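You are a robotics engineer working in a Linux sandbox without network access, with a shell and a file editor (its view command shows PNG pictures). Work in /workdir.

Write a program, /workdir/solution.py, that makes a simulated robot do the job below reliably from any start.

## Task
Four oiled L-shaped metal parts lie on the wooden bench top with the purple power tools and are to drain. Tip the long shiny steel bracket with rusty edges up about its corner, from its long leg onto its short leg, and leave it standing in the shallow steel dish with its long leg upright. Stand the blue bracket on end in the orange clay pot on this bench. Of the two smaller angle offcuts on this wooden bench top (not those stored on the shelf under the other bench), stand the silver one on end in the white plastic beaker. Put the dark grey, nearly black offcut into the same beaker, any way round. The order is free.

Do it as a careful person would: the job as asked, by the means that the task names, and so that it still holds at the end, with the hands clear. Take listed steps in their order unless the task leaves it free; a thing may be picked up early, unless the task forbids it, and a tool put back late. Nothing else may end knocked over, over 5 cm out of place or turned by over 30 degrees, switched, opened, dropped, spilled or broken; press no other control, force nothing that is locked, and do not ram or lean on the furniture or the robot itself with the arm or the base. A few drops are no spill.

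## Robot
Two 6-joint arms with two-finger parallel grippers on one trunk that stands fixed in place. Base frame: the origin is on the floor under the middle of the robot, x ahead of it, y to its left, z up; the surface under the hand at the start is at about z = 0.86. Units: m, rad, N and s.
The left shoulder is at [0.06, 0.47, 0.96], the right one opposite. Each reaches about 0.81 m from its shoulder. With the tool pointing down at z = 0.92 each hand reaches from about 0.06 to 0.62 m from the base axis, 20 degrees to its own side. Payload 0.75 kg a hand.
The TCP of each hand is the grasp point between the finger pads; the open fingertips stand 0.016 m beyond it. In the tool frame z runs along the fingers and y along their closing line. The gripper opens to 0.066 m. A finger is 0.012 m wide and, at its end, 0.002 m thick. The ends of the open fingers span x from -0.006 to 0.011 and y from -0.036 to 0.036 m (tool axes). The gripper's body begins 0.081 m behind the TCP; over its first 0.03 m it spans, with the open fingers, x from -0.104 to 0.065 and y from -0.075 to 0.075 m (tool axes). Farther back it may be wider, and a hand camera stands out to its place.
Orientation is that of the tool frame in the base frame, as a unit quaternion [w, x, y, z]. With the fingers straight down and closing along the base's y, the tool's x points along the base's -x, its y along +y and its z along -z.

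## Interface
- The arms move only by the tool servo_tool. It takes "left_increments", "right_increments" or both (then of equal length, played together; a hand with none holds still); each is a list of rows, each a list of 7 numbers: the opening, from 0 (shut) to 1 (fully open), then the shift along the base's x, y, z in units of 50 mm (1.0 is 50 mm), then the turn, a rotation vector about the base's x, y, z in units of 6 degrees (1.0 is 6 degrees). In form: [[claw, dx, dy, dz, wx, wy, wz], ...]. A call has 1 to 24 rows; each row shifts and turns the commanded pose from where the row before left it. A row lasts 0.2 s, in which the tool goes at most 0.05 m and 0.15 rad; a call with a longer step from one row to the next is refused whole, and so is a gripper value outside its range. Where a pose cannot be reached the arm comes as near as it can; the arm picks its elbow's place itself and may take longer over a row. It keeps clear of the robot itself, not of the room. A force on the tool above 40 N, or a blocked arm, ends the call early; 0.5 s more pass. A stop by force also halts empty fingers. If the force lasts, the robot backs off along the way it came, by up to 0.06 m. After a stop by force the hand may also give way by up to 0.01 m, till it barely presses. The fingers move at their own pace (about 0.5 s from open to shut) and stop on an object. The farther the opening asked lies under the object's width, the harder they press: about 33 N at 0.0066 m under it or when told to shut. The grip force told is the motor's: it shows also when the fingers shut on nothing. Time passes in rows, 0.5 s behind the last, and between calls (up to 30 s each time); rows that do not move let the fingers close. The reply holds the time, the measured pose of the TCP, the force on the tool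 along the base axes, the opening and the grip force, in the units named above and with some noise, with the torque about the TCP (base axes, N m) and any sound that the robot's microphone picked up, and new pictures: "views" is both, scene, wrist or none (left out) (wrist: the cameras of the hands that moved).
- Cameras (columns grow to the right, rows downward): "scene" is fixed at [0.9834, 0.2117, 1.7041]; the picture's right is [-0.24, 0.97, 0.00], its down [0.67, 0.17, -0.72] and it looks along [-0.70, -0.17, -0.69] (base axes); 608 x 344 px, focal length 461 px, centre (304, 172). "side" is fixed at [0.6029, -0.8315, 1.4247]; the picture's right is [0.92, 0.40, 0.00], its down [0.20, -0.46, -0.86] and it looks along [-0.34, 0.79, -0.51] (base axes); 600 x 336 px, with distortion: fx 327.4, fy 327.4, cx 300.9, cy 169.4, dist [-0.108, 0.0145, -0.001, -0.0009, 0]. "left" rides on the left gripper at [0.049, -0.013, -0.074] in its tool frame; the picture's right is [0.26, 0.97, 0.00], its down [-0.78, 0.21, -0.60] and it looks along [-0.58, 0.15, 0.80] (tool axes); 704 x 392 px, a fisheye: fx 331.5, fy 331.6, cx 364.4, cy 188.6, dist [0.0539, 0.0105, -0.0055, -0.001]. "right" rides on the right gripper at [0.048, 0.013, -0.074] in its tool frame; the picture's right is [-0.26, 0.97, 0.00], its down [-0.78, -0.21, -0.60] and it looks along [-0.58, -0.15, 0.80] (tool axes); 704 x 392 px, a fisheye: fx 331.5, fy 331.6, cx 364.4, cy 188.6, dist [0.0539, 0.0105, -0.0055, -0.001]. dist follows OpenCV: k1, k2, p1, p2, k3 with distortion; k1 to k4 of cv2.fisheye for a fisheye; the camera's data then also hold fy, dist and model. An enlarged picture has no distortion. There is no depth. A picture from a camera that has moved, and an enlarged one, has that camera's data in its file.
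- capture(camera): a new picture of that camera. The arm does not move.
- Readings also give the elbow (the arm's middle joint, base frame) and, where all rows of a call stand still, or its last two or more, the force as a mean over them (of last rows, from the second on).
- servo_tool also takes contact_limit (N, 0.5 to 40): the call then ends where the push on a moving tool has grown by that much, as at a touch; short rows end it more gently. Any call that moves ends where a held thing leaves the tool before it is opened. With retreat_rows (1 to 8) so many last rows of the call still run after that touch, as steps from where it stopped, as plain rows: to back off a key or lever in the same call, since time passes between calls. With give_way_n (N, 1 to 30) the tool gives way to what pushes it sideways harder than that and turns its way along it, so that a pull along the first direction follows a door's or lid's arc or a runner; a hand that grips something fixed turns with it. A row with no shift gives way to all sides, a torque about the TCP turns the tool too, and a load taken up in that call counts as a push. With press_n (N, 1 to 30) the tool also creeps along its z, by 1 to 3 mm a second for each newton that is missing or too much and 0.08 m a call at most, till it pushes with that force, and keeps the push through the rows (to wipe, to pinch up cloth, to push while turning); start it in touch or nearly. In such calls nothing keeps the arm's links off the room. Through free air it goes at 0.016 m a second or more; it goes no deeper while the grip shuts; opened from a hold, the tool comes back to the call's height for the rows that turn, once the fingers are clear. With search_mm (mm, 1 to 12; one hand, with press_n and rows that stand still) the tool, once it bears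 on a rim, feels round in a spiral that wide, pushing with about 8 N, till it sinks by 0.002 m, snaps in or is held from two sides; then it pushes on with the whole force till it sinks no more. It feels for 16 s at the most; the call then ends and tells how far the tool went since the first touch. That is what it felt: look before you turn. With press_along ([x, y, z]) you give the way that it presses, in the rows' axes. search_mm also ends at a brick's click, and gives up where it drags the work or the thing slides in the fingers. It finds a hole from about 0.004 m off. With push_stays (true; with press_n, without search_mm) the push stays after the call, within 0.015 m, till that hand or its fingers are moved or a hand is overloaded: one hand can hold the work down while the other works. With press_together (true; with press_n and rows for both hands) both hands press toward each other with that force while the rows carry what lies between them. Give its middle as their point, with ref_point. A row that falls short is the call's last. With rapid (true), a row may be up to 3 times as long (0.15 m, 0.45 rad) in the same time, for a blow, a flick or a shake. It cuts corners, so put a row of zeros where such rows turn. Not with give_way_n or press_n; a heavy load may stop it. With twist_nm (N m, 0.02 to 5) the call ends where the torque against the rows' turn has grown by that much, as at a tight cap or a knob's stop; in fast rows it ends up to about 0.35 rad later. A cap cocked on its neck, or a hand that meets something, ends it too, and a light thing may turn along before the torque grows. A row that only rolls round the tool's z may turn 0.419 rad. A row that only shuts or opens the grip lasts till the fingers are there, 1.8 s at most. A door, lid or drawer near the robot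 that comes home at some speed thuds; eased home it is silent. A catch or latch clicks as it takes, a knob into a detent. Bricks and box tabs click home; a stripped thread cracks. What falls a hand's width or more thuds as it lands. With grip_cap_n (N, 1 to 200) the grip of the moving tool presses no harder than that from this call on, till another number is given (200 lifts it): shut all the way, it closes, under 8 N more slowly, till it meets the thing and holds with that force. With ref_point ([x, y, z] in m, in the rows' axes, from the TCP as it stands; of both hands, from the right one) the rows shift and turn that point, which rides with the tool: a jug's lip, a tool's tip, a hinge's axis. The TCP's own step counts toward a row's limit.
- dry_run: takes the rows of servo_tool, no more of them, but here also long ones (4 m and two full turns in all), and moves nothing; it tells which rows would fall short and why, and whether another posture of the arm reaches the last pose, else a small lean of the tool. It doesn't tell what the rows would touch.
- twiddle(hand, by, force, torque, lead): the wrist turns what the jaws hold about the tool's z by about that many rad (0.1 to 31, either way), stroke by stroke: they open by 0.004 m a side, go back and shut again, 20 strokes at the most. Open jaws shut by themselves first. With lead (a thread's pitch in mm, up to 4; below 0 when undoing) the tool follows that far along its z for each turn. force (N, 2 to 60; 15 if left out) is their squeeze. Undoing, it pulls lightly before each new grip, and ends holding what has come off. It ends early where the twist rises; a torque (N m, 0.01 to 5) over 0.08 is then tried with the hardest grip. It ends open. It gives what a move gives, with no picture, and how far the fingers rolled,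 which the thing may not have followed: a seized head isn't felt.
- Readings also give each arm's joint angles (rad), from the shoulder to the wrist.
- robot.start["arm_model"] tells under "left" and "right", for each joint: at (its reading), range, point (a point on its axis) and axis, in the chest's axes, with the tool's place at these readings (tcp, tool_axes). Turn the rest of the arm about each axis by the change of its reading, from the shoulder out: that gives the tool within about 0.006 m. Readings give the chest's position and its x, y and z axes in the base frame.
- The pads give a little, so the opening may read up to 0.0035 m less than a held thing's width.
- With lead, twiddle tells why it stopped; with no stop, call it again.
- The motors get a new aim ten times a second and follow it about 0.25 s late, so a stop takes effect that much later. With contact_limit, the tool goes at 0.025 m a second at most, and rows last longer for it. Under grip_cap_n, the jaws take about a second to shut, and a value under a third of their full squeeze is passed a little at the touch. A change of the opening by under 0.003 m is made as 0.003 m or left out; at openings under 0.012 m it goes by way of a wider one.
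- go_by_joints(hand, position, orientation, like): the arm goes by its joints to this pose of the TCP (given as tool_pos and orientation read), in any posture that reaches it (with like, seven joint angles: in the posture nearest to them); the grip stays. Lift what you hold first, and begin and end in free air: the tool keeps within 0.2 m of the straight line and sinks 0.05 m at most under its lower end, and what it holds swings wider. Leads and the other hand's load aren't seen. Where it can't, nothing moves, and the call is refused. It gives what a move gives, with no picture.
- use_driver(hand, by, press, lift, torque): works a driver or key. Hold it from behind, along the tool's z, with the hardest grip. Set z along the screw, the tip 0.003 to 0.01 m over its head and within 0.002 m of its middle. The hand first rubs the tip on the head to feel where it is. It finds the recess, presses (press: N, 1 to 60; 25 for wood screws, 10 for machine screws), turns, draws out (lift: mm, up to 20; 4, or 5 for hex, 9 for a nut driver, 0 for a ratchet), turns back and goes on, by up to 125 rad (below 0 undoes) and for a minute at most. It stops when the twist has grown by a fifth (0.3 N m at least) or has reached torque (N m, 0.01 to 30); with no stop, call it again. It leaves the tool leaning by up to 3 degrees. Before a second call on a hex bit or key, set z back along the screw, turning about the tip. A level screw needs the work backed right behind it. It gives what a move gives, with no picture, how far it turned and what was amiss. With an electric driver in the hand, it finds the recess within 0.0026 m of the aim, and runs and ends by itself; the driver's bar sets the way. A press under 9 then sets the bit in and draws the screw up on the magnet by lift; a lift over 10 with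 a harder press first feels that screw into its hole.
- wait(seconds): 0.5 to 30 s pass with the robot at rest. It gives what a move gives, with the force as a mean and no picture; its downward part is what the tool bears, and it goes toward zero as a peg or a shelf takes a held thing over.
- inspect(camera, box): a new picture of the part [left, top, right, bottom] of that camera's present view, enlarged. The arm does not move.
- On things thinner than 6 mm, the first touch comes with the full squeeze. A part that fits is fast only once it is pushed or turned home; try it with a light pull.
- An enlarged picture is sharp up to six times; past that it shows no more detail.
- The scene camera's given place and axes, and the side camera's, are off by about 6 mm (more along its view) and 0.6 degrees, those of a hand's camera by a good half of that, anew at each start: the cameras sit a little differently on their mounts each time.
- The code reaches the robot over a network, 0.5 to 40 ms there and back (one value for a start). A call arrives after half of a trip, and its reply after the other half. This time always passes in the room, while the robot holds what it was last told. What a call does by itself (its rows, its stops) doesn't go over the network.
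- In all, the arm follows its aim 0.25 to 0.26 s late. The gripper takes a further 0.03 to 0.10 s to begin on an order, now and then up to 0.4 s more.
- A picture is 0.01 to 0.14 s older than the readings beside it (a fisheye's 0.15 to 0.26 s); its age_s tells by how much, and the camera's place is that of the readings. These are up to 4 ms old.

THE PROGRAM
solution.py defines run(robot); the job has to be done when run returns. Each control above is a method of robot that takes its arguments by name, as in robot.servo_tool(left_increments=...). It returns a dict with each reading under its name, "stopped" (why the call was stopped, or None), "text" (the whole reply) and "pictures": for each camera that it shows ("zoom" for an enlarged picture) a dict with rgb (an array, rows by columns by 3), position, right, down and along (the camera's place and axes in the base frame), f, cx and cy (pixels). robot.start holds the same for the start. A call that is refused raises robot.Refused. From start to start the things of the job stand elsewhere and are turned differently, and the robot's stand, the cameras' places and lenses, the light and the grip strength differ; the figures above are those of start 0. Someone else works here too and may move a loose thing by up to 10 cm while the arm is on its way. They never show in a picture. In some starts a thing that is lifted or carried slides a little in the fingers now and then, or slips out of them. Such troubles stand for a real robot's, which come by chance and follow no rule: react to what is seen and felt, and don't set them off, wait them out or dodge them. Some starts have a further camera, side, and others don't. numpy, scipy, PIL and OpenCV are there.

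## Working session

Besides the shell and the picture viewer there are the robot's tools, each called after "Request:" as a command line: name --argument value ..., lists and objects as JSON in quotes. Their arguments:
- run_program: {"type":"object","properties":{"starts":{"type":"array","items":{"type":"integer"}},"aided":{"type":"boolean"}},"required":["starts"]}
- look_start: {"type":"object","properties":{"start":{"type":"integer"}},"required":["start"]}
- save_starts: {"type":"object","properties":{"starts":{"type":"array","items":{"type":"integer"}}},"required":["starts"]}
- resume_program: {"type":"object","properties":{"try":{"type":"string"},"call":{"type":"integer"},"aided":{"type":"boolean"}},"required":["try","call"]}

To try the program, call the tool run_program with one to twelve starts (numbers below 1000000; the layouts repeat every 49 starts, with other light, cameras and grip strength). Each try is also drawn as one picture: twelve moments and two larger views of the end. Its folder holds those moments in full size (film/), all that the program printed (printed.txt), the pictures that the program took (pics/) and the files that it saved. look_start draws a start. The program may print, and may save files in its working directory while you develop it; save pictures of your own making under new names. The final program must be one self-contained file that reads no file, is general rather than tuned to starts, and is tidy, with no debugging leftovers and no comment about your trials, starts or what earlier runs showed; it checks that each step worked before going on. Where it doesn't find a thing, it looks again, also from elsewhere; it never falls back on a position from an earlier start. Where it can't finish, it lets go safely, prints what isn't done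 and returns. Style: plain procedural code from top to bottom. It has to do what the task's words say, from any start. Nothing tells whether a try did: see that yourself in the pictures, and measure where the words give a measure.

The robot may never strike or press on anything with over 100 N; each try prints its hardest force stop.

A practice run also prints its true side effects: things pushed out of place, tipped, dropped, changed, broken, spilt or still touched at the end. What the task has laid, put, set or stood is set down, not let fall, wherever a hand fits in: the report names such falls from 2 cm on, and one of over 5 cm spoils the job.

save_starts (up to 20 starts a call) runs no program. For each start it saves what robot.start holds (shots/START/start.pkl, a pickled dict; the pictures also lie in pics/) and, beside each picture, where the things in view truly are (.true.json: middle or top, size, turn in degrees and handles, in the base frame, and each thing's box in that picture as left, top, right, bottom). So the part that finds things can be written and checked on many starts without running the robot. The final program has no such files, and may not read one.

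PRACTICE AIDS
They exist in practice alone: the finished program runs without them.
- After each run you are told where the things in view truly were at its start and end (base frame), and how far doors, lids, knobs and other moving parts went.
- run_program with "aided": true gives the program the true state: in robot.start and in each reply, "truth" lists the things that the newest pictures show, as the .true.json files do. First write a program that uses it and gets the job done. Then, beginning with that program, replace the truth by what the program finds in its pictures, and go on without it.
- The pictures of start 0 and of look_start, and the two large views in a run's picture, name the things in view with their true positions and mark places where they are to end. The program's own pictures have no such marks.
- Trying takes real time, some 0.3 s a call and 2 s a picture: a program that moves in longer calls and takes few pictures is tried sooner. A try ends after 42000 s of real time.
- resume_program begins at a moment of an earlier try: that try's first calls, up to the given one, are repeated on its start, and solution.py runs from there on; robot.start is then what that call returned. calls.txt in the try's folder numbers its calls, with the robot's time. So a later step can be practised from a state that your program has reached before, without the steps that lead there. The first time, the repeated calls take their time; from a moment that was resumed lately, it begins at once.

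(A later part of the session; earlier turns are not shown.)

```bash
cd /workdir; ls; wc -l src/*.py
```

```text
dev
pics
runs
shots
solution.py
src
start0
  278 src/1_base.py
  129 src/2_world.py
  507 src/3_sight.py
  393 src/4_plan.py
  434 src/5_move.py
  274 src/6_task.py
 2015 total
```

```bash
cd /workdir; cat src/5_move.py
```

```text
# ---------------------------------------------------------------- moving

class Setback(Exception):
    """A step didn't go as planned; the hand gets clear and the step is planned anew."""


def command_for(w, hand, joints):
    """The pose to ask for so that the joints come to these readings: they sag under the arm's
    weight, and friction makes them trail on the side that they come from."""
    tool, elbow = forward(hand, joints)
    outward = turn(2, joints[0] * SIGN[hand][0])[:, 0]
    points = np.array([elbow, apply(tool, (0, 0, -WRIST)), tool[:3, 3]])
    lever = (0.25, 0.5, 0.25) @ ((points - SHOULDER[hand]) @ outward)
    sag = np.array([0, -lever * (4.0 if load_of(w, hand) else 3.4), -0.4, 0, 0, 0])
    friction = np.array([0.15, 0.42 + 1.7 * abs(lever), 0.36, 0.16, 0.18, 0.14])
    return forward(hand, joints + (sag + w.arms[hand].push * friction) * DEG)[0]


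def send(w, hand, rows, **options):
    arm, before, w.moving = w.arms[hand], read_joints(w, hand), hand
    rows = [[float(np.clip(arm.opening / FULL_OPENING, 0, 1)), *map(float, row)] for row in rows]
    w.reply = w.robot.servo_tool(**{hand + "_increments": rows}, **options)
    fade_drift(w, hand, norm(read_joints(w, hand) - before))
    if w.reply["stopped"] or "out of reach" in w.reply["text"]:
        arm.aim = read_joints(w, hand)
        arm.slack = arm.push = np.array([0.0, 1, 1, 0, 0, 0])
        raise Setback(w.reply["stopped"] or "out of the arm's reach")


def paced(hand, path, speed):
    """Joint readings along a path, a row apart, with a gentle start and end."""
    fine = np.vstack([np.linspace(a, b, 12, endpoint=False) for a, b in zip(path, path[1:])] + [path[-1]])
    lengths = np.maximum(norm(np.diff(forward(hand, fine)[0][:, :3, 3], axis=0), axis=1),
                         np.abs(np.diff(fine, axis=0)).max(1) / 4.5) + 1e-9
    gone = np.cumsum(lengths) - lengths / 2
    pace = np.minimum(speed, 0.003 + np.sqrt(0.008 * np.minimum(gone, lengths.sum() - gone)))
    times = np.append(0, np.cumsum(lengths / pace))
    rows = np.linspace(0, times[-1], int(times[-1] + 0.8) + 1 + (times[-1] < 0.2))[1:]
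    return np.column_stack([np.interp(rows, times, angles) for angles in fine.T])


def in_turns(here, step, slack):
    """A step as postures, each with its push against friction. Near full stretch, a shoulder and
    an elbow that pushed opposite ways would trip the force stop; there they move in turns."""
    if min(here[2], step[2]) > STRETCHED or slack[1] * slack[2] > -0.2:
        return [(step, slack)]
    rising, sinking = (1, 2) if slack[1] < 0 else (2, 1)
    count = int((np.abs(step - here)[1:3] / (0.6 * DEG, 1.2 * DEG)).min()) + 1
    half, alone = (step - here) / (2 * count), np.eye(6) - np.cos(here[3]) * np.eye(6)[4]
    ahead = half[rising] * alone[rising] - half[sinking] * alone[sinking]
    postures = []
    for joints in np.linspace(here, step, count + 1)[1:]:
        postures += 2 * [(joints - half + ahead, slack * (np.arange(6) != sinking))]
        postures += 2 * [(joints, slack * (np.arange(6) != rising))]
    return postures


def play(w, hand, path, speed, start=None, take_up=True):
    """Move through these joint readings at so many metres a row. The path is counted from the
    present readings, so that an error left over is made good, unless a start is given."""
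    arm = w.arms[hand]
    here = read_joints(w, hand) if start is None else start
    last, rows, marks = command_for(w, hand, here), [], []
    for step in paced(hand, np.vstack([here, path]), speed):
        if take_up:
            arm.slack = np.clip(arm.slack + (step - here) / (0.12 * DEG), -1, 1)
        for joints, arm.push in in_turns(here, step, arm.slack):
            tool = command_for(w, hand, joints)
            row = np.append((tool - last)[:3, 3] / 0.05, vector_of(tool @ inv(last)) / (6 * DEG))
            pieces = int(max(norm(row[:3]) / 0.9, norm(row[3:]) / 1.35)) + 1
            rows += [row / pieces] * pieces
            marks += [tool] * pieces
            last = tool
        here = step
    arm.aim = here
    for k in range(0, len(rows), 23):
        send(w, hand, rows[k:k + 23] + [np.zeros(6)])
        behind = inv(marks[k:k + 23][-1]) @ read_tool(w, hand)
        if norm(behind[:3, 3]) > 0.06 or norm(vector_of(behind)) > 0.3:
            raise Setback("the arm didn't follow")


def lag(w, hand, point=FINGERTIP):
    """How far a point of the tool is from where it was sent."""
    return apply(where(w, hand), point) - apply(tool_at(w, hand, w.arms[hand].aim), point)


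def move_through(w, hand, tools, speed):
    path = joints_for(w, hand, np.array(tools))
    steps = np.diff(np.vstack([read_joints(w, hand), path]), axis=0)
    w.arms[hand].goal = path[-1]
    if (np.minimum(path - JOINT_LOW, JOINT_HIGH - path) < -0.11).any() or np.abs(steps).max() > 1.0:
        raise Setback("out of the arm's reach")
    play(w, hand, path, speed)


def move_straight(w, hand, tool, speed=0.012):
    here = where(w, hand)
    six = np.append(tool[:3, 3] - here[:3, 3], vector_of(tool @ inv(here)))
    count = int(max(norm(six[:3]) / speed, norm(six[3:]) / 0.06)) + 1
    move_through(w, hand, twist(np.outer(np.arange(1, count + 1) / count, six), here[:3, 3]) @ here, speed)


def settle(w, hand, tool, point=FINGERTIP, tolerance=0.0018):
    """Nudge the joints until a point of the tool is where it should be; height matters less."""
    goal = joints_for(w, hand, tool)
    for _ in range(6):
        here, now = read_joints(w, hand), where(w, hand)
        miss = (apply(now, point) - apply(tool, point)) * (1, 1, 0.6)
        if norm(miss) < tolerance and norm(vector_of(now @ inv(tool))) < DEG:
            break
        if np.abs(goal - here).max() > 0.25:
            raise Setback("the arm didn't get there")
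        play(w, hand, [np.where(np.abs(goal - here) > 0.08 * DEG, goal, here)], 0.012)


def set_fingers(w, hand, opening, rows=3, **options):
    w.arms[hand].opening = opening
    send(w, hand, np.zeros((rows, 6)), **options)


def touch_down(w, hand, tool, point, beyond=0.012):
    """Lower the tool toward a pose until it stops following, and leave it barely pressing.
    Before it has begun to sink, it may only be friction that holds it."""
    step, level = 0.002, apply(tool, point)[2]
    heights = [apply(where(w, hand), point)[2] - level]
    origin = read_joints(w, hand)
    offset = origin - joints_for(w, hand, raised(tool, heights[0]))
    for height in np.arange(heights[0] - step, -beyond - 0.025, -step):
        play(w, hand, [joints_for(w, hand, raised(tool, height)) + offset], 0.01, origin)
        origin = w.arms[hand].aim
        heights.append(apply(where(w, hand), point)[2] - level)
        stalled = sum(earlier < heights[-1] + 0.0009 for earlier in heights[:-1])
        sunk, near = heights[0] - heights[-1] > 0.002, heights[-1] < 0.005
        if stalled >= ((2 if near else 3) if sunk else 7) and heights[-1] - height > 0.004:
            back = raised(tool, heights[-1] - 0.001)
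            play(w, hand, [joints_for(w, hand, back) + offset], 0.01, origin, take_up=False)
            return
        if heights[-1] < -beyond:
            break
    raise Setback("felt nothing underneath")


def find_path(w, hand, goal, upright):
    """A clear way to the goal's joint readings, over a map of likely postures; or None."""
    room, opening = obstacles(w, hand), max(w.reply[hand + "_width"], w.arms[hand].opening)
    load = load_of(w, hand)
    held = inv(grip_on(w, load)) if load else None

    def clearance(tools):
        gaps = np.minimum(hand_clearance(room, hand, tools, opening), apply(tools, FINGERTIP)[:, 2] - BENCH_Z)
        if load:
            points = apply(tools @ held, PART_POINTS[load])
            gaps = np.min([gaps, distance(room, points), points[..., 2].min(-1) - BENCH_Z], 0)
        if upright:
            gaps[np.abs(long_axis(load, tools @ held)[:, 2]) < np.cos(20 * DEG)] = -1
        return gaps

    ends = np.array([read_joints(w, hand), goal])
    end_tools = tool_at(w, hand, ends)
    end_gaps = clearance(end_tools)
    if end_gaps.min() == -1 and upright:
        return None

    def allowed(joints):
        tools = tool_at(w, hand, joints)
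        away = (norm(tools[:, None, :3, 3] - end_tools[:, :3, 3], axis=-1)
                + 0.1 * norm(tools[:, None, :3, :3] - end_tools[:, :3, :3], axis=(-1, -2)))
        return clearance(tools) >= np.minimum((end_gaps + 0.25 * away - 0.003).min(1), 0.022)

    lifted = np.array([raised(end_tools @ pose(position=(0, 0, -back)), height)
                       for back in (0, 0.04) for height in (0.025, 0.05, 0.09, 0.14, 0.2)])
    lowest = np.maximum(JOINT_LOW, (-9, -9, STRETCHED + 0.02, -9, -9, -9))
    lifted = np.clip(joints_for(w, hand, lifted), lowest, JOINT_HIGH)
    for count in (60, 400):
        picks, share = w.random.integers(len(lifted), size=(2, count)), w.random.random((count, 1))
        nodes = lifted[picks[0], 0] * share + lifted[picks[1], 1] * (1 - share)
        nodes += w.random.standard_normal((count, 6)) * w.random.random((count, 1)) * (0.3, 0.3, 0.3, 0.5, 0.4, 0.5)
        if upright:
            tools = tool_at(w, hand, nodes)
            along = long_axis(load, tools @ held)
            level = rotation_of(np.cross(along, UP) * np.sign(along[:, 2:]))
            nodes = joints_for(w, hand, pose(level @ tools[:, :3, :3], tools[:, :3, 3]))
        nodes = np.vstack([lifted.reshape(-1, 6), np.clip(nodes, lowest, JOINT_HIGH)])
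        nodes = np.vstack([ends, nodes[allowed(nodes)]])
        lengths = norm((nodes[:, None] - nodes) * (1.5, 1.5, 1.2, 0.5, 0.7, 0.35), axis=-1)
        graph, cleared = lengths ** 1.3 + 0.12, set()
        for _ in range(count + 150):
            total, previous = dijkstra(graph, indices=1, return_predecessors=True)
            if not np.isfinite(total[0]):
                break
            route = [0]
            while route[-1] != 1:
                route.append(previous[route[-1]])
            for i, j in set(zip(route, route[1:])) - cleared:
                if allowed(np.linspace(nodes[i], nodes[j], int(lengths[i, j] / 0.03) + 3)).all():
                    cleared.add((i, j))
                else:
                    graph[i, j] = graph[j, i] = 0
            if cleared.issuperset(zip(route, route[1:])):
                return nodes[route[1:]]
    return None


def travel(w, hand, tool, upright=False):
    """Take a hand to a pose by a clear way; a part that can swivel is kept upright if it can be."""
    goal = w.arms[hand].goal = joints_for(w, hand, tool)
    path = find_path(w, hand, goal, upright)
    if path is None and upright:
        path = find_path(w, hand, goal, False)
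    if path is None:
        raise Setback("no clear way")
    play(w, hand, path, 0.022 if load_of(w, hand) else 0.032)


def other_hand(hand):
    return HANDS[1 - HANDS.index(hand)]


def park(w, hand):
    """Take a hand up and out to its own side."""
    tool = tool_pose((0.29, 1.15 * SHOULDER[hand][1], 1.17), 0.0, 15 * DEG)
    if norm(where(w, hand)[:3, 3] - tool[:3, 3]) > 0.05:
        travel(w, hand, tool)


# ---------------------------------------------------------------- looking

def zoom_on(w, camera, point, reach):
    """An enlarged view of a fixed camera around a point, or None if it doesn't see it."""
    picture = w.fixed[camera]
    axes = np.array([picture[k] for k in ("right", "down", "along")])
    local = axes @ (point - picture["position"])
    pixel, size = project(picture, local), np.array(picture["rgb"].shape[1::-1])
    if not in_picture(picture, pixel):
        return None
    half = np.minimum(reach * picture["f"] / norm(local) * size / size[1], size / 2)
    pixel = np.clip(pixel, half, size - half)
    box = [int(value) for value in np.append(pixel - half, pixel + half)]
    return new_view(w, camera, w.robot.inspect(camera=camera, box=box)["pictures"]["zoom"])


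def take_views(w, hand, point, reach=0.13):
    views = [zoom_on(w, camera, point, reach) for camera in w.fixed]
    if hand:
        views.append(new_view(w, hand, w.robot.capture(camera=hand)["pictures"][hand]))
    return [view for view in views if view]


def freeze(w, views):
    """Keep views for use after the arm has moved on."""
    for view in views:
        if view.camera in HANDS:
            view.drift = w.x[SLOT[view.camera + " drift"]].copy()
    return views


def middle(w, name):
    return apply(where(w, name), middle_of(name) + (CUPS[name].profile[-1][1] / 2 * UP if name in CUPS else 0))


def better_pose(w, views, name, watched):
    """A pose at which a thing shows clearly better than at the noted one, or None."""
    thing, (seen, share) = w.things[name], support(w, views, name)
    if thing.hand:
        if watched and share < 0.55:
            return try_poses(w, views, name, swivelled_poses(thing.frame), SLIPPED, 0.4, thing.hand)
    elif name in PARTS and in_cup(w, name):
        if watched and share < 0.45:
            frame = search_cup(w, views, name, where(w, name), 0.5)
            if frame is None and share < 0.3:
                return search(w, views, name, resting_poses(name), 0.6)
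            return frame
    elif watched and share < (0.72 if name in PARTS else 0.55):
        return search(w, views, name, resting_poses(name)[:1 if share > 0.5 else None])
    elif seen > 0.25 and share < 0.4:
        return search(w, views, name, resting_poses(name), 0.62)
    return None


def has_gone(w, views, name):
    """Whether a thing that should show plainly on the top doesn't."""
    if w.things[name].hand or (name in PARTS and in_cup(w, name)):
        return False
    seen, share = support(w, views, name)
    return seen > 0.15 and share < 0.33


def lose(w, name):
    w.lost[name] = where(w, name)
    del w.things[name]


def observe(w, views, watched=()):
    """Bring what is known up to date with new pictures. The watched things, and any that
    plainly aren't where they were, are sought anew."""
    hands = [view.camera for view in views if view.camera in HANDS]
    for view in views:
        if view.camera in hands:
            fit_fingers(w, view)
    fingers = [hand for hand in hands if w.arms[hand].sighted and w.reply[hand + "_width"] > 0.06]
    for name in watched:
        if not w.things[name].hand:
            lengthwise = 0.006 * np.abs(long_axis(name, where(w, name))) * (1, 1, 0) * (name in PARTS)
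            loosen(w, name, NUDGED + np.append(lengthwise, np.zeros(3)))
    before = remembered(w)
    update(w, views, list(w.things) + fingers)
    poses = {name: better_pose(w, views, name, name in watched) for name in without(w.things, "bench")}
    moved = {name: frame for name, frame in poses.items() if frame is not None}
    gone = [name for name in watched if name not in moved and has_gone(w, views, name)]
    if moved or gone:
        w.x, w.cov, w.things = before
        for name, frame in moved.items():
            for part in contents(w, name):
                set_thing(w, part, frame @ inv(where(w, name)) @ where(w, part), LOOSE)
            hand, level = w.things[name].hand, name in CUPS or has_room(w, name, frame)
            set_thing(w, name, frame, SLIPPED if hand else LYING if level else LOOSE, hand)
        for name in gone:
            lose(w, name)
        update(w, views, list(w.things) + fingers)
    if gone:
        raise Setback(TITLE[gone[0]] + " isn't where it was")


def look(w, hand, watched, point=None):
    observe(w, take_views(w, hand, middle(w, watched[0]) if point is None else point), watched)


def viewpoints(w, hand, point):
    """Poses from which a hand's camera sees a point between the open fingers, the best first."""
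    heading, lean, height = grid(np.arange(-180, 180, 15) * DEG, np.arange(-20, 51, 10) * DEG, [1.10, 1.14, 1.18]).T
    rotation = tool_pose(np.zeros(3), heading, lean)[:, :3, :3]
    sight = rotation @ unit(np.array([-0.55, 0, 0.83]))
    eye = point + sight * ((height + 0.08 - point[2]) / np.minimum(sight[:, 2], -0.1))[:, None]
    tools = pose(rotation, eye - rotation @ HAND_CAMERA)
    joints = joints_for(w, hand, tools)
    costs = strain(joints) + 12 * norm(eye - point, axis=1) + 0.25 * np.abs(joints - read_joints(w, hand)).sum(1)
    good = np.isfinite(costs)
    tools, costs, eye = tools[good], costs[good], eye[good]
    costs[hand_clearance(obstacles(w, hand), hand, tools, FULL_OPENING) < 0.035] = np.inf
    around = point + grid([-0.05, 0, 0.05], [-0.05, 0, 0.05], [0.01])
    outfit = blocks(OUTFIT[1:], where(w, "bench"))
    costs += [4 * behind_blocks(outfit, place, around, 0.005).mean() for place in eye]
    return tools[np.argsort(costs)[:np.isfinite(costs).sum()]]


def go_and_see(w, hand, point, watched=(), rank=0):
    """Look at a point with the fixed cameras and, from nearby, with an empty hand's camera."""
    tools = viewpoints(w, hand, point)
    if len(tools):
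        park(w, other_hand(hand))
        travel(w, hand, tools[min(rank, len(tools) - 1)])
        if w.arms[hand].opening < FULL_OPENING:
            set_fingers(w, hand, FULL_OPENING)
    views = take_views(w, hand, point, 0.15)
    observe(w, views, watched)
    return freeze(w, views)


def nearer_hand(point):
    return min(HANDS, key=lambda hand: norm(point - SHOULDER[hand]))


SEARCH_ORDER = ("pot", "beaker", "blue", "dark", "dish", "steel", "silver")


def find(w, views, name, rotations):
    """Seek a missing thing on the top, and note it if it is found."""
    frame = search(w, views, name, rotations)
    if frame is not None:
        set_thing(w, name, frame, SQUARE if name == "bench" else LYING)
        update(w, views, [name])


def first_look(w):
    """Find the bench, and roughly the things on it, before the hands go near."""
    pictures = w.robot.start["pictures"]
    for hand in HANDS:
        fit_fingers(w, new_view(w, hand, pictures[hand]))
    fixed = [new_view(w, camera, pictures[camera]) for camera in w.fixed]
    find(w, fixed, "bench", [np.eye(3)])
    for y in (0.5, 0.3):
        if "bench" not in w.things:
            for hand in HANDS:
                move_straight(w, hand, tool_pose((0.33, np.copysign(y, SHOULDER[hand][1]), 1.2), 0.0, 0.8))
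            fixed = [new_view(w, camera, w.robot.capture(camera=camera)["pictures"][camera])
                     for camera in (*w.fixed, *HANDS)]
            find(w, fixed, "bench", [np.eye(3)])
    for name in SEARCH_ORDER if "bench" in w.things else ():
        find(w, fixed, name, [np.eye(3)])


def survey(w, count):
    """Look over the top with both hands, which also calibrates them, and seek all that is
    missing or shows badly. Each further survey looks from other places."""
    views = []
    for hand, y in (("right", 0.08), ("right", -0.2), ("left", 0.2), ("left", 0.48)):
        views += go_and_see(w, hand, apply(where(w, "bench"), (-0.17, y, 0.02)), rank=14 * count)
    for name in SEARCH_ORDER:
        settled = name not in w.things or (in_cup(w, name) if name in PARTS else contents(w, name))
        if not settled and support(w, views, name)[1] < (0.72 if name in PARTS else 0.6):
            del w.things[name]
    for name in SEARCH_ORDER:
        if name not in w.things:
            find(w, views, name, resting_poses(name)[:None if count else 1])
    for name, twin in (OFFCUTS, OFFCUTS[::-1]):
        if name not in w.things and twin in w.things:   # one may have been taken for the other
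            kept = remembered(w)
            set_thing(w, name, where(w, twin), STOOD if in_cup(w, twin) else LYING)
            del w.things[twin]
            find(w, views, twin, resting_poses(twin)[:1])
            if twin not in w.things:
                w.x, w.cov, w.things = kept


def seek(w, name, frame):
    """Look for a thing around the place where it was last, also in its cup."""
    point = np.append(apply(frame, middle_of(name))[:2], BENCH_Z + 0.03)
    views = []
    for rank in (0, 25):
        views += go_and_see(w, nearer_hand(point), point, rank=rank)
        find(w, views, name, resting_poses(name))
        if name not in w.things and GOAL.get(name) in w.things:
            cup = where(w, GOAL[name])
            if norm((point - cup[:3, 3])[:2]) < 0.07:
                drop = height_of(name, frame) - CUPS[GOAL[name]].seat
                fallen = search_cup(w, views, name, raised(frame, -drop), 0.4)
                if fallen is not None:
                    set_thing(w, name, fallen, LOOSE)
                    update(w, views, [name])
        if name in w.things:
            return
```

```bash
cd /workdir; cat src/6_task.py
```

```text
# ---------------------------------------------------------------- the steps

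TIPPING_FORCE = {"steel": 12, "blue": 8, "silver": 10, "dark": 10}


def shifted(before, after, name):
    """How far the farthest point of a thing has gone between two poses."""
    points = PART_POINTS.get(name, np.zeros((1, 3)))
    return norm(apply(before, points) - apply(after, points), axis=1).max()


def holds(w, hand):
    """Whether the opening still is that of the grip."""
    holding = w.arms[hand].holding
    return abs(w.reply[hand + "_width"] - holding) < max(0.0013, 0.15 * holding)


def check_grip(w, hand):
    if not holds(w, hand):
        raise Setback(TITLE[load_of(w, hand)] + " has slipped out")


def check_load(w, hand, watched=(), point=None, spread=GRIPPED):
    """See how the part sits in the fingers now."""
    check_grip(w, hand)
    loosen(w, load_of(w, hand), spread)
    look(w, hand, [load_of(w, hand), *watched], point)


def pick(w, plan):
    """Bring the hand over the part, look, come down on it and grip it."""
    hand, name, planned = plan.hand, plan.name, where(w, plan.name)

    def target():
        look(w, hand, [name])
        frame = where(w, name)
        if shifted(planned, frame, name) > 0.012:
            w.arms[hand].goal = None
            raise Setback(TITLE[name] + " isn't where it was")
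        room = obstacles(w, hand, [name])
        if hand_clearance(room, hand, raised(frame @ plan.grip, [0, 0.02]), plan.opening).min() < 0:
            raise Setback("no room for the fingers at " + TITLE[name])
        return frame @ plan.grip

    park(w, other_hand(hand))
    w.arms[hand].opening = plan.opening
    travel(w, hand, above(planned @ plan.grip))
    tool = raised(target(), 0.028)
    move_straight(w, hand, tool)
    settle(w, hand, tool)
    tool = target()
    on_top = apply(tool, FINGERTIP)[2] < BENCH_Z + 0.006
    move_straight(w, hand, raised(tool, 0.01 * on_top), 0.008)
    settle(w, hand, raised(tool, 0.01 * on_top))
    if on_top:
        touch_down(w, hand, tool, FINGERTIP)
    set_fingers(w, hand, 0.0, 7, grip_cap_n=TIPPING_FORCE[name] if plan.kind == "tip" else 200)
    w.arms[hand].holding = w.reply[hand + "_width"]
    if not plan.width - 0.0022 < w.arms[hand].holding < plan.width + 0.003:
        raise Setback("the fingers missed " + TITLE[name])
    frame = inv(where(w, hand)) @ where(w, name)
    squaring = np.cross(frame[:3, :3] @ plan.grip[:3, 1], (0, 1, 0))
    frame = twist(np.append(np.zeros(3), squaring), FINGERTIP) @ frame
    frame[1, 3] -= apply(frame @ plan.grip, FINGERTIP)[1]
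    set_thing(w, name, frame, [0.002, 0.0007, 0.002, 1.5 * DEG, 2 * DEG, 1.5 * DEG], hand)


def tip_up(w, plan):
    """Swing the gripped end up about the far corner, which stays pressed onto the top, in stages
    with a look after each. The light grip lets the part swivel; it is tightened at the end."""
    hand, name, lean = plan.hand, plan.name, plan.first
    anchor = apply(inv(plan.grip), plan.point)
    for stage, rows in enumerate((7, 10, 18, 18, 18)):
        frame, point = where(w, name), apply(grip_on(w, name), anchor)
        parts, angles, ahead = tipping_arc(name, frame, point, plan.axis, plan.slide,
                                           np.linspace(0, 1, 19))
        if stage > 2 and abs(angles[-1]) < 3 * DEG:
            break
        down = np.clip(height_of(name, frame) + 0.001, 0, 0.01) * (stage > 0)
        points = apply(parts, point) - np.outer(ramp(np.arange(19), 0, 5), down * UP)
        tools = tipping_tools(points, angles, ahead, plan.facing, lean, plan.last, anchor)
        move_through(w, hand, tools[1:rows + 1], 0.009)
        lean = np.arcsin(plan.facing * ahead @ tools[rows, :3, 2])
        set_thing(w, name, inv(tools[rows]) @ pose(position=-down * UP) @ parts[rows], GRIPPED, hand)
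        check_load(w, hand)
    set_fingers(w, hand, 0.0, grip_cap_n=200)
    w.arms[hand].holding = w.reply[hand + "_width"]
    move_straight(w, hand, raised(where(w, hand), 0.028), 0.008)


def take_up(w, plan):
    pick(w, plan)
    if plan.kind == "tip":
        tip_up(w, plan)
    else:
        move_straight(w, plan.hand, above(where(w, plan.hand)), 0.01)
    check_load(w, plan.hand)


def let_go(w, hand, width):
    """Loosen the grip by degrees, so that the part settles before the fingers leave it."""
    name = load_of(w, hand)
    for force in (10, 3):
        set_fingers(w, hand, 0.0, grip_cap_n=force)
    set_thing(w, name, where(w, name), STOOD)
    set_fingers(w, hand, w.reply[hand + "_width"] + 0.005)
    set_fingers(w, hand, release_opening(width), grip_cap_n=200)


def hover_over_cup(w, plan):
    """Carry the held part over its cup. Gives the pose that it is to have in the cup's frame."""
    hand, name, cup = plan.hand, plan.name, GOAL[plan.name]
    for _ in range(4):
        grip = grip_on(w, name)
        costs, stood = placings(w, hand, name, grip[None], plan.width)
        if not np.isfinite(costs[0]):
            raise Setback("no way into " + TITLE[cup])
        hover = raised(where(w, cup) @ stood[0], hover_height(cup))
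        travel(w, hand, hover @ grip, plan.kind == "tip")
        check_load(w, hand, [cup, *contents(w, cup)], over_rim(w, cup))
        cost = stand_costs(w, hand, name, stood, grip_on(w, name)[None], plan.width)[0, 0]
        hover = raised(where(w, cup) @ stood[0], hover_height(cup))
        if cost < costs[0] + 2 and shifted(hover, where(w, name), name) < 0.025:
            return stood[0]
    raise Setback("can't line up with " + TITLE[cup])


def over_rim(w, cup):
    return apply(where(w, cup), (0, 0, CUPS[cup].profile[-1][1] + 0.03))


def stand_in_cup(w, plan):
    """Lower the held part into its cup until it stands, and let go."""
    hand, name, cup = plan.hand, plan.name, GOAL[plan.name]
    stood = hover_over_cup(w, plan)

    def lower_to(height, tolerance):
        grip = grip_on(w, name)
        tool = where(w, cup) @ stood @ grip
        foot = apply(inv(grip), foot_frame(name, grip[:3, 3])[:3, 3])
        move_straight(w, hand, raised(tool, height), 0.01)
        settle(w, hand, raised(tool, height), foot, tolerance)
        check_grip(w, hand)
        return tool, foot

    for _ in range(3):
        lower_to(hover_height(cup) - 0.006, 0.002)
        check_load(w, hand, [cup], over_rim(w, cup))
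        miss = shifted(raised(where(w, cup) @ stood, hover_height(cup) - 0.006), where(w, name), name)
        if miss > 0.025:
            raise Setback("can't line up with " + TITLE[cup])
        if miss < 0.006:
            break
    touch_down(w, hand, *lower_to(0.012, 0.0015), 0.022)
    w.unchecked = [other for other in CUPS if other == cup or contents(w, other)]
    let_go(w, hand, plan.width)
    move_straight(w, hand, withdrawn(where(w, hand)), 0.008)
    check_cup(w, hand, cup, name)


def check_cup(w, hand, cup, *names):
    w.unchecked.remove(cup)
    if cup in w.things:
        watched = list(dict.fromkeys([cup, *names, *contents(w, cup)]))
        go_and_see(w, hand, over_rim(w, cup), watched)


def lay_down(w, plan, spot):
    """Lay the held part on the top."""
    hand, name = plan.hand, plan.name
    if spot is None:
        raise Setback("no place to put " + TITLE[name] + " down")
    travel(w, hand, above(spot @ grip_on(w, name)), plan.kind == "tip")
    check_load(w, hand)
    if distance(obstacles(w, hand), apply(spot[None], PART_POINTS[name]))[0] < 0.008:
        raise Setback("the place is taken")
    tool = spot @ grip_on(w, name)
    move_straight(w, hand, raised(tool, 0.01), 0.01)
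    settle(w, hand, raised(tool, 0.01), tolerance=0.003)
    touch_down(w, hand, tool, FINGERTIP, 0.015)
    let_go(w, hand, plan.width)
    set_thing(w, name, spot, LYING)
    move_straight(w, hand, above(where(w, hand)))
    look(w, hand, [name])


def set_down_here(w, plan):
    """The last resort: lower the held part onto whatever is under it, and let go."""
    hand, name = plan.hand, plan.name
    touch_down(w, hand, raised(where(w, hand), -height_of(name, where(w, name))), FINGERTIP, 0.03)
    let_go(w, hand, plan.width)
    lose(w, name)
    move_straight(w, hand, withdrawn(where(w, hand)), 0.008)


def deliver(w, plan, attempt):
    """Bring the held part where the plan wants it; failing that, put it down again."""
    if plan.kind == "shift" and attempt == 0:
        lay_down(w, plan, plan.spot)
    elif plan.kind != "shift" and attempt < 2 and GOAL[plan.name] in w.things:
        stand_in_cup(w, plan)
    elif attempt < 5:
        lay_down(w, plan, spot_aside(w, plan))
    else:
        set_down_here(w, plan)


def get_clear(w):
    """After a setback: note what has left the fingers, and lift the hand off what it touches."""
    hand, arm = w.moving, w.arms[w.moving]
    if arm.goal is not None:
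        arm.failed.append(arm.goal)
    if load_of(w, hand) and not holds(w, hand):
        lose(w, load_of(w, hand))
    load = load_of(w, hand)
    if load or arm.opening == 0:
        opening = 0.0 if load else release_opening(max(arm.holding, w.reply[hand + "_width"]))
        set_fingers(w, hand, opening, grip_cap_n=200)
    tools = raised(where(w, hand), [0, 0.03])
    gaps = hand_clearance(obstacles(w, hand), hand, tools, w.reply[hand + "_width"])
    low, bent = tools[0, 2, 3] < BENCH_Z + 0.24, joints_for(w, hand, tools[1])[2] > 0.7
    if low and bent and gaps[1] > min(gaps[0], 0.01) - 0.002:
        move_straight(w, hand, tools[1], 0.008)


def parts_to_do(w):
    return [name for name in PARTS if name in w.things and GOAL[name] in w.things and not in_cup(w, name)]


def work(w):
    """Take the next step that the state of things calls for, until there is none left."""
    plan, attempts, surveys = None, 0, 0
    for step in range(60):
        missing = len(w.things) < len(COLOUR)
        try:
            if plan and load_of(w, plan.hand):
                attempts += 1
                deliver(w, plan, attempts - 1)
            elif step > 50:
                return
            elif w.lost:
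                seek(w, *w.lost.popitem())
            elif surveys == 0 or (missing and surveys < 3):
                surveys += 1
                survey(w, surveys - 1)
            elif plan := next_plan(w, parts_to_do(w)):
                attempts = 0
                take_up(w, plan)
            elif w.unchecked:
                cup = w.unchecked[0]
                check_cup(w, nearer_hand(middle(w, cup)) if cup in w.things else None, cup)
            elif surveys < 5 and not all(in_cup(w, name) for name in PARTS):
                surveys += 1
                survey(w, surveys - 1)
            else:
                return
        except (Setback, w.robot.Refused) as setback:
            print(f"Setback: {setback}")
            with suppress(Setback, w.robot.Refused):
                get_clear(w)


def run(robot):
    w = new_world(robot)
    with suppress(Setback, robot.Refused):
        first_look(w)
    if "bench" in w.things:
        work(w)
        for hand in HANDS * 2:
            with suppress(Setback, robot.Refused):
                park(w, hand)
    for name in PARTS:
        state = "Done" if in_cup(w, name) else "Not done"
        print(f"{state}: {TITLE[name]} standing in {TITLE[GOAL[name]]}")
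```

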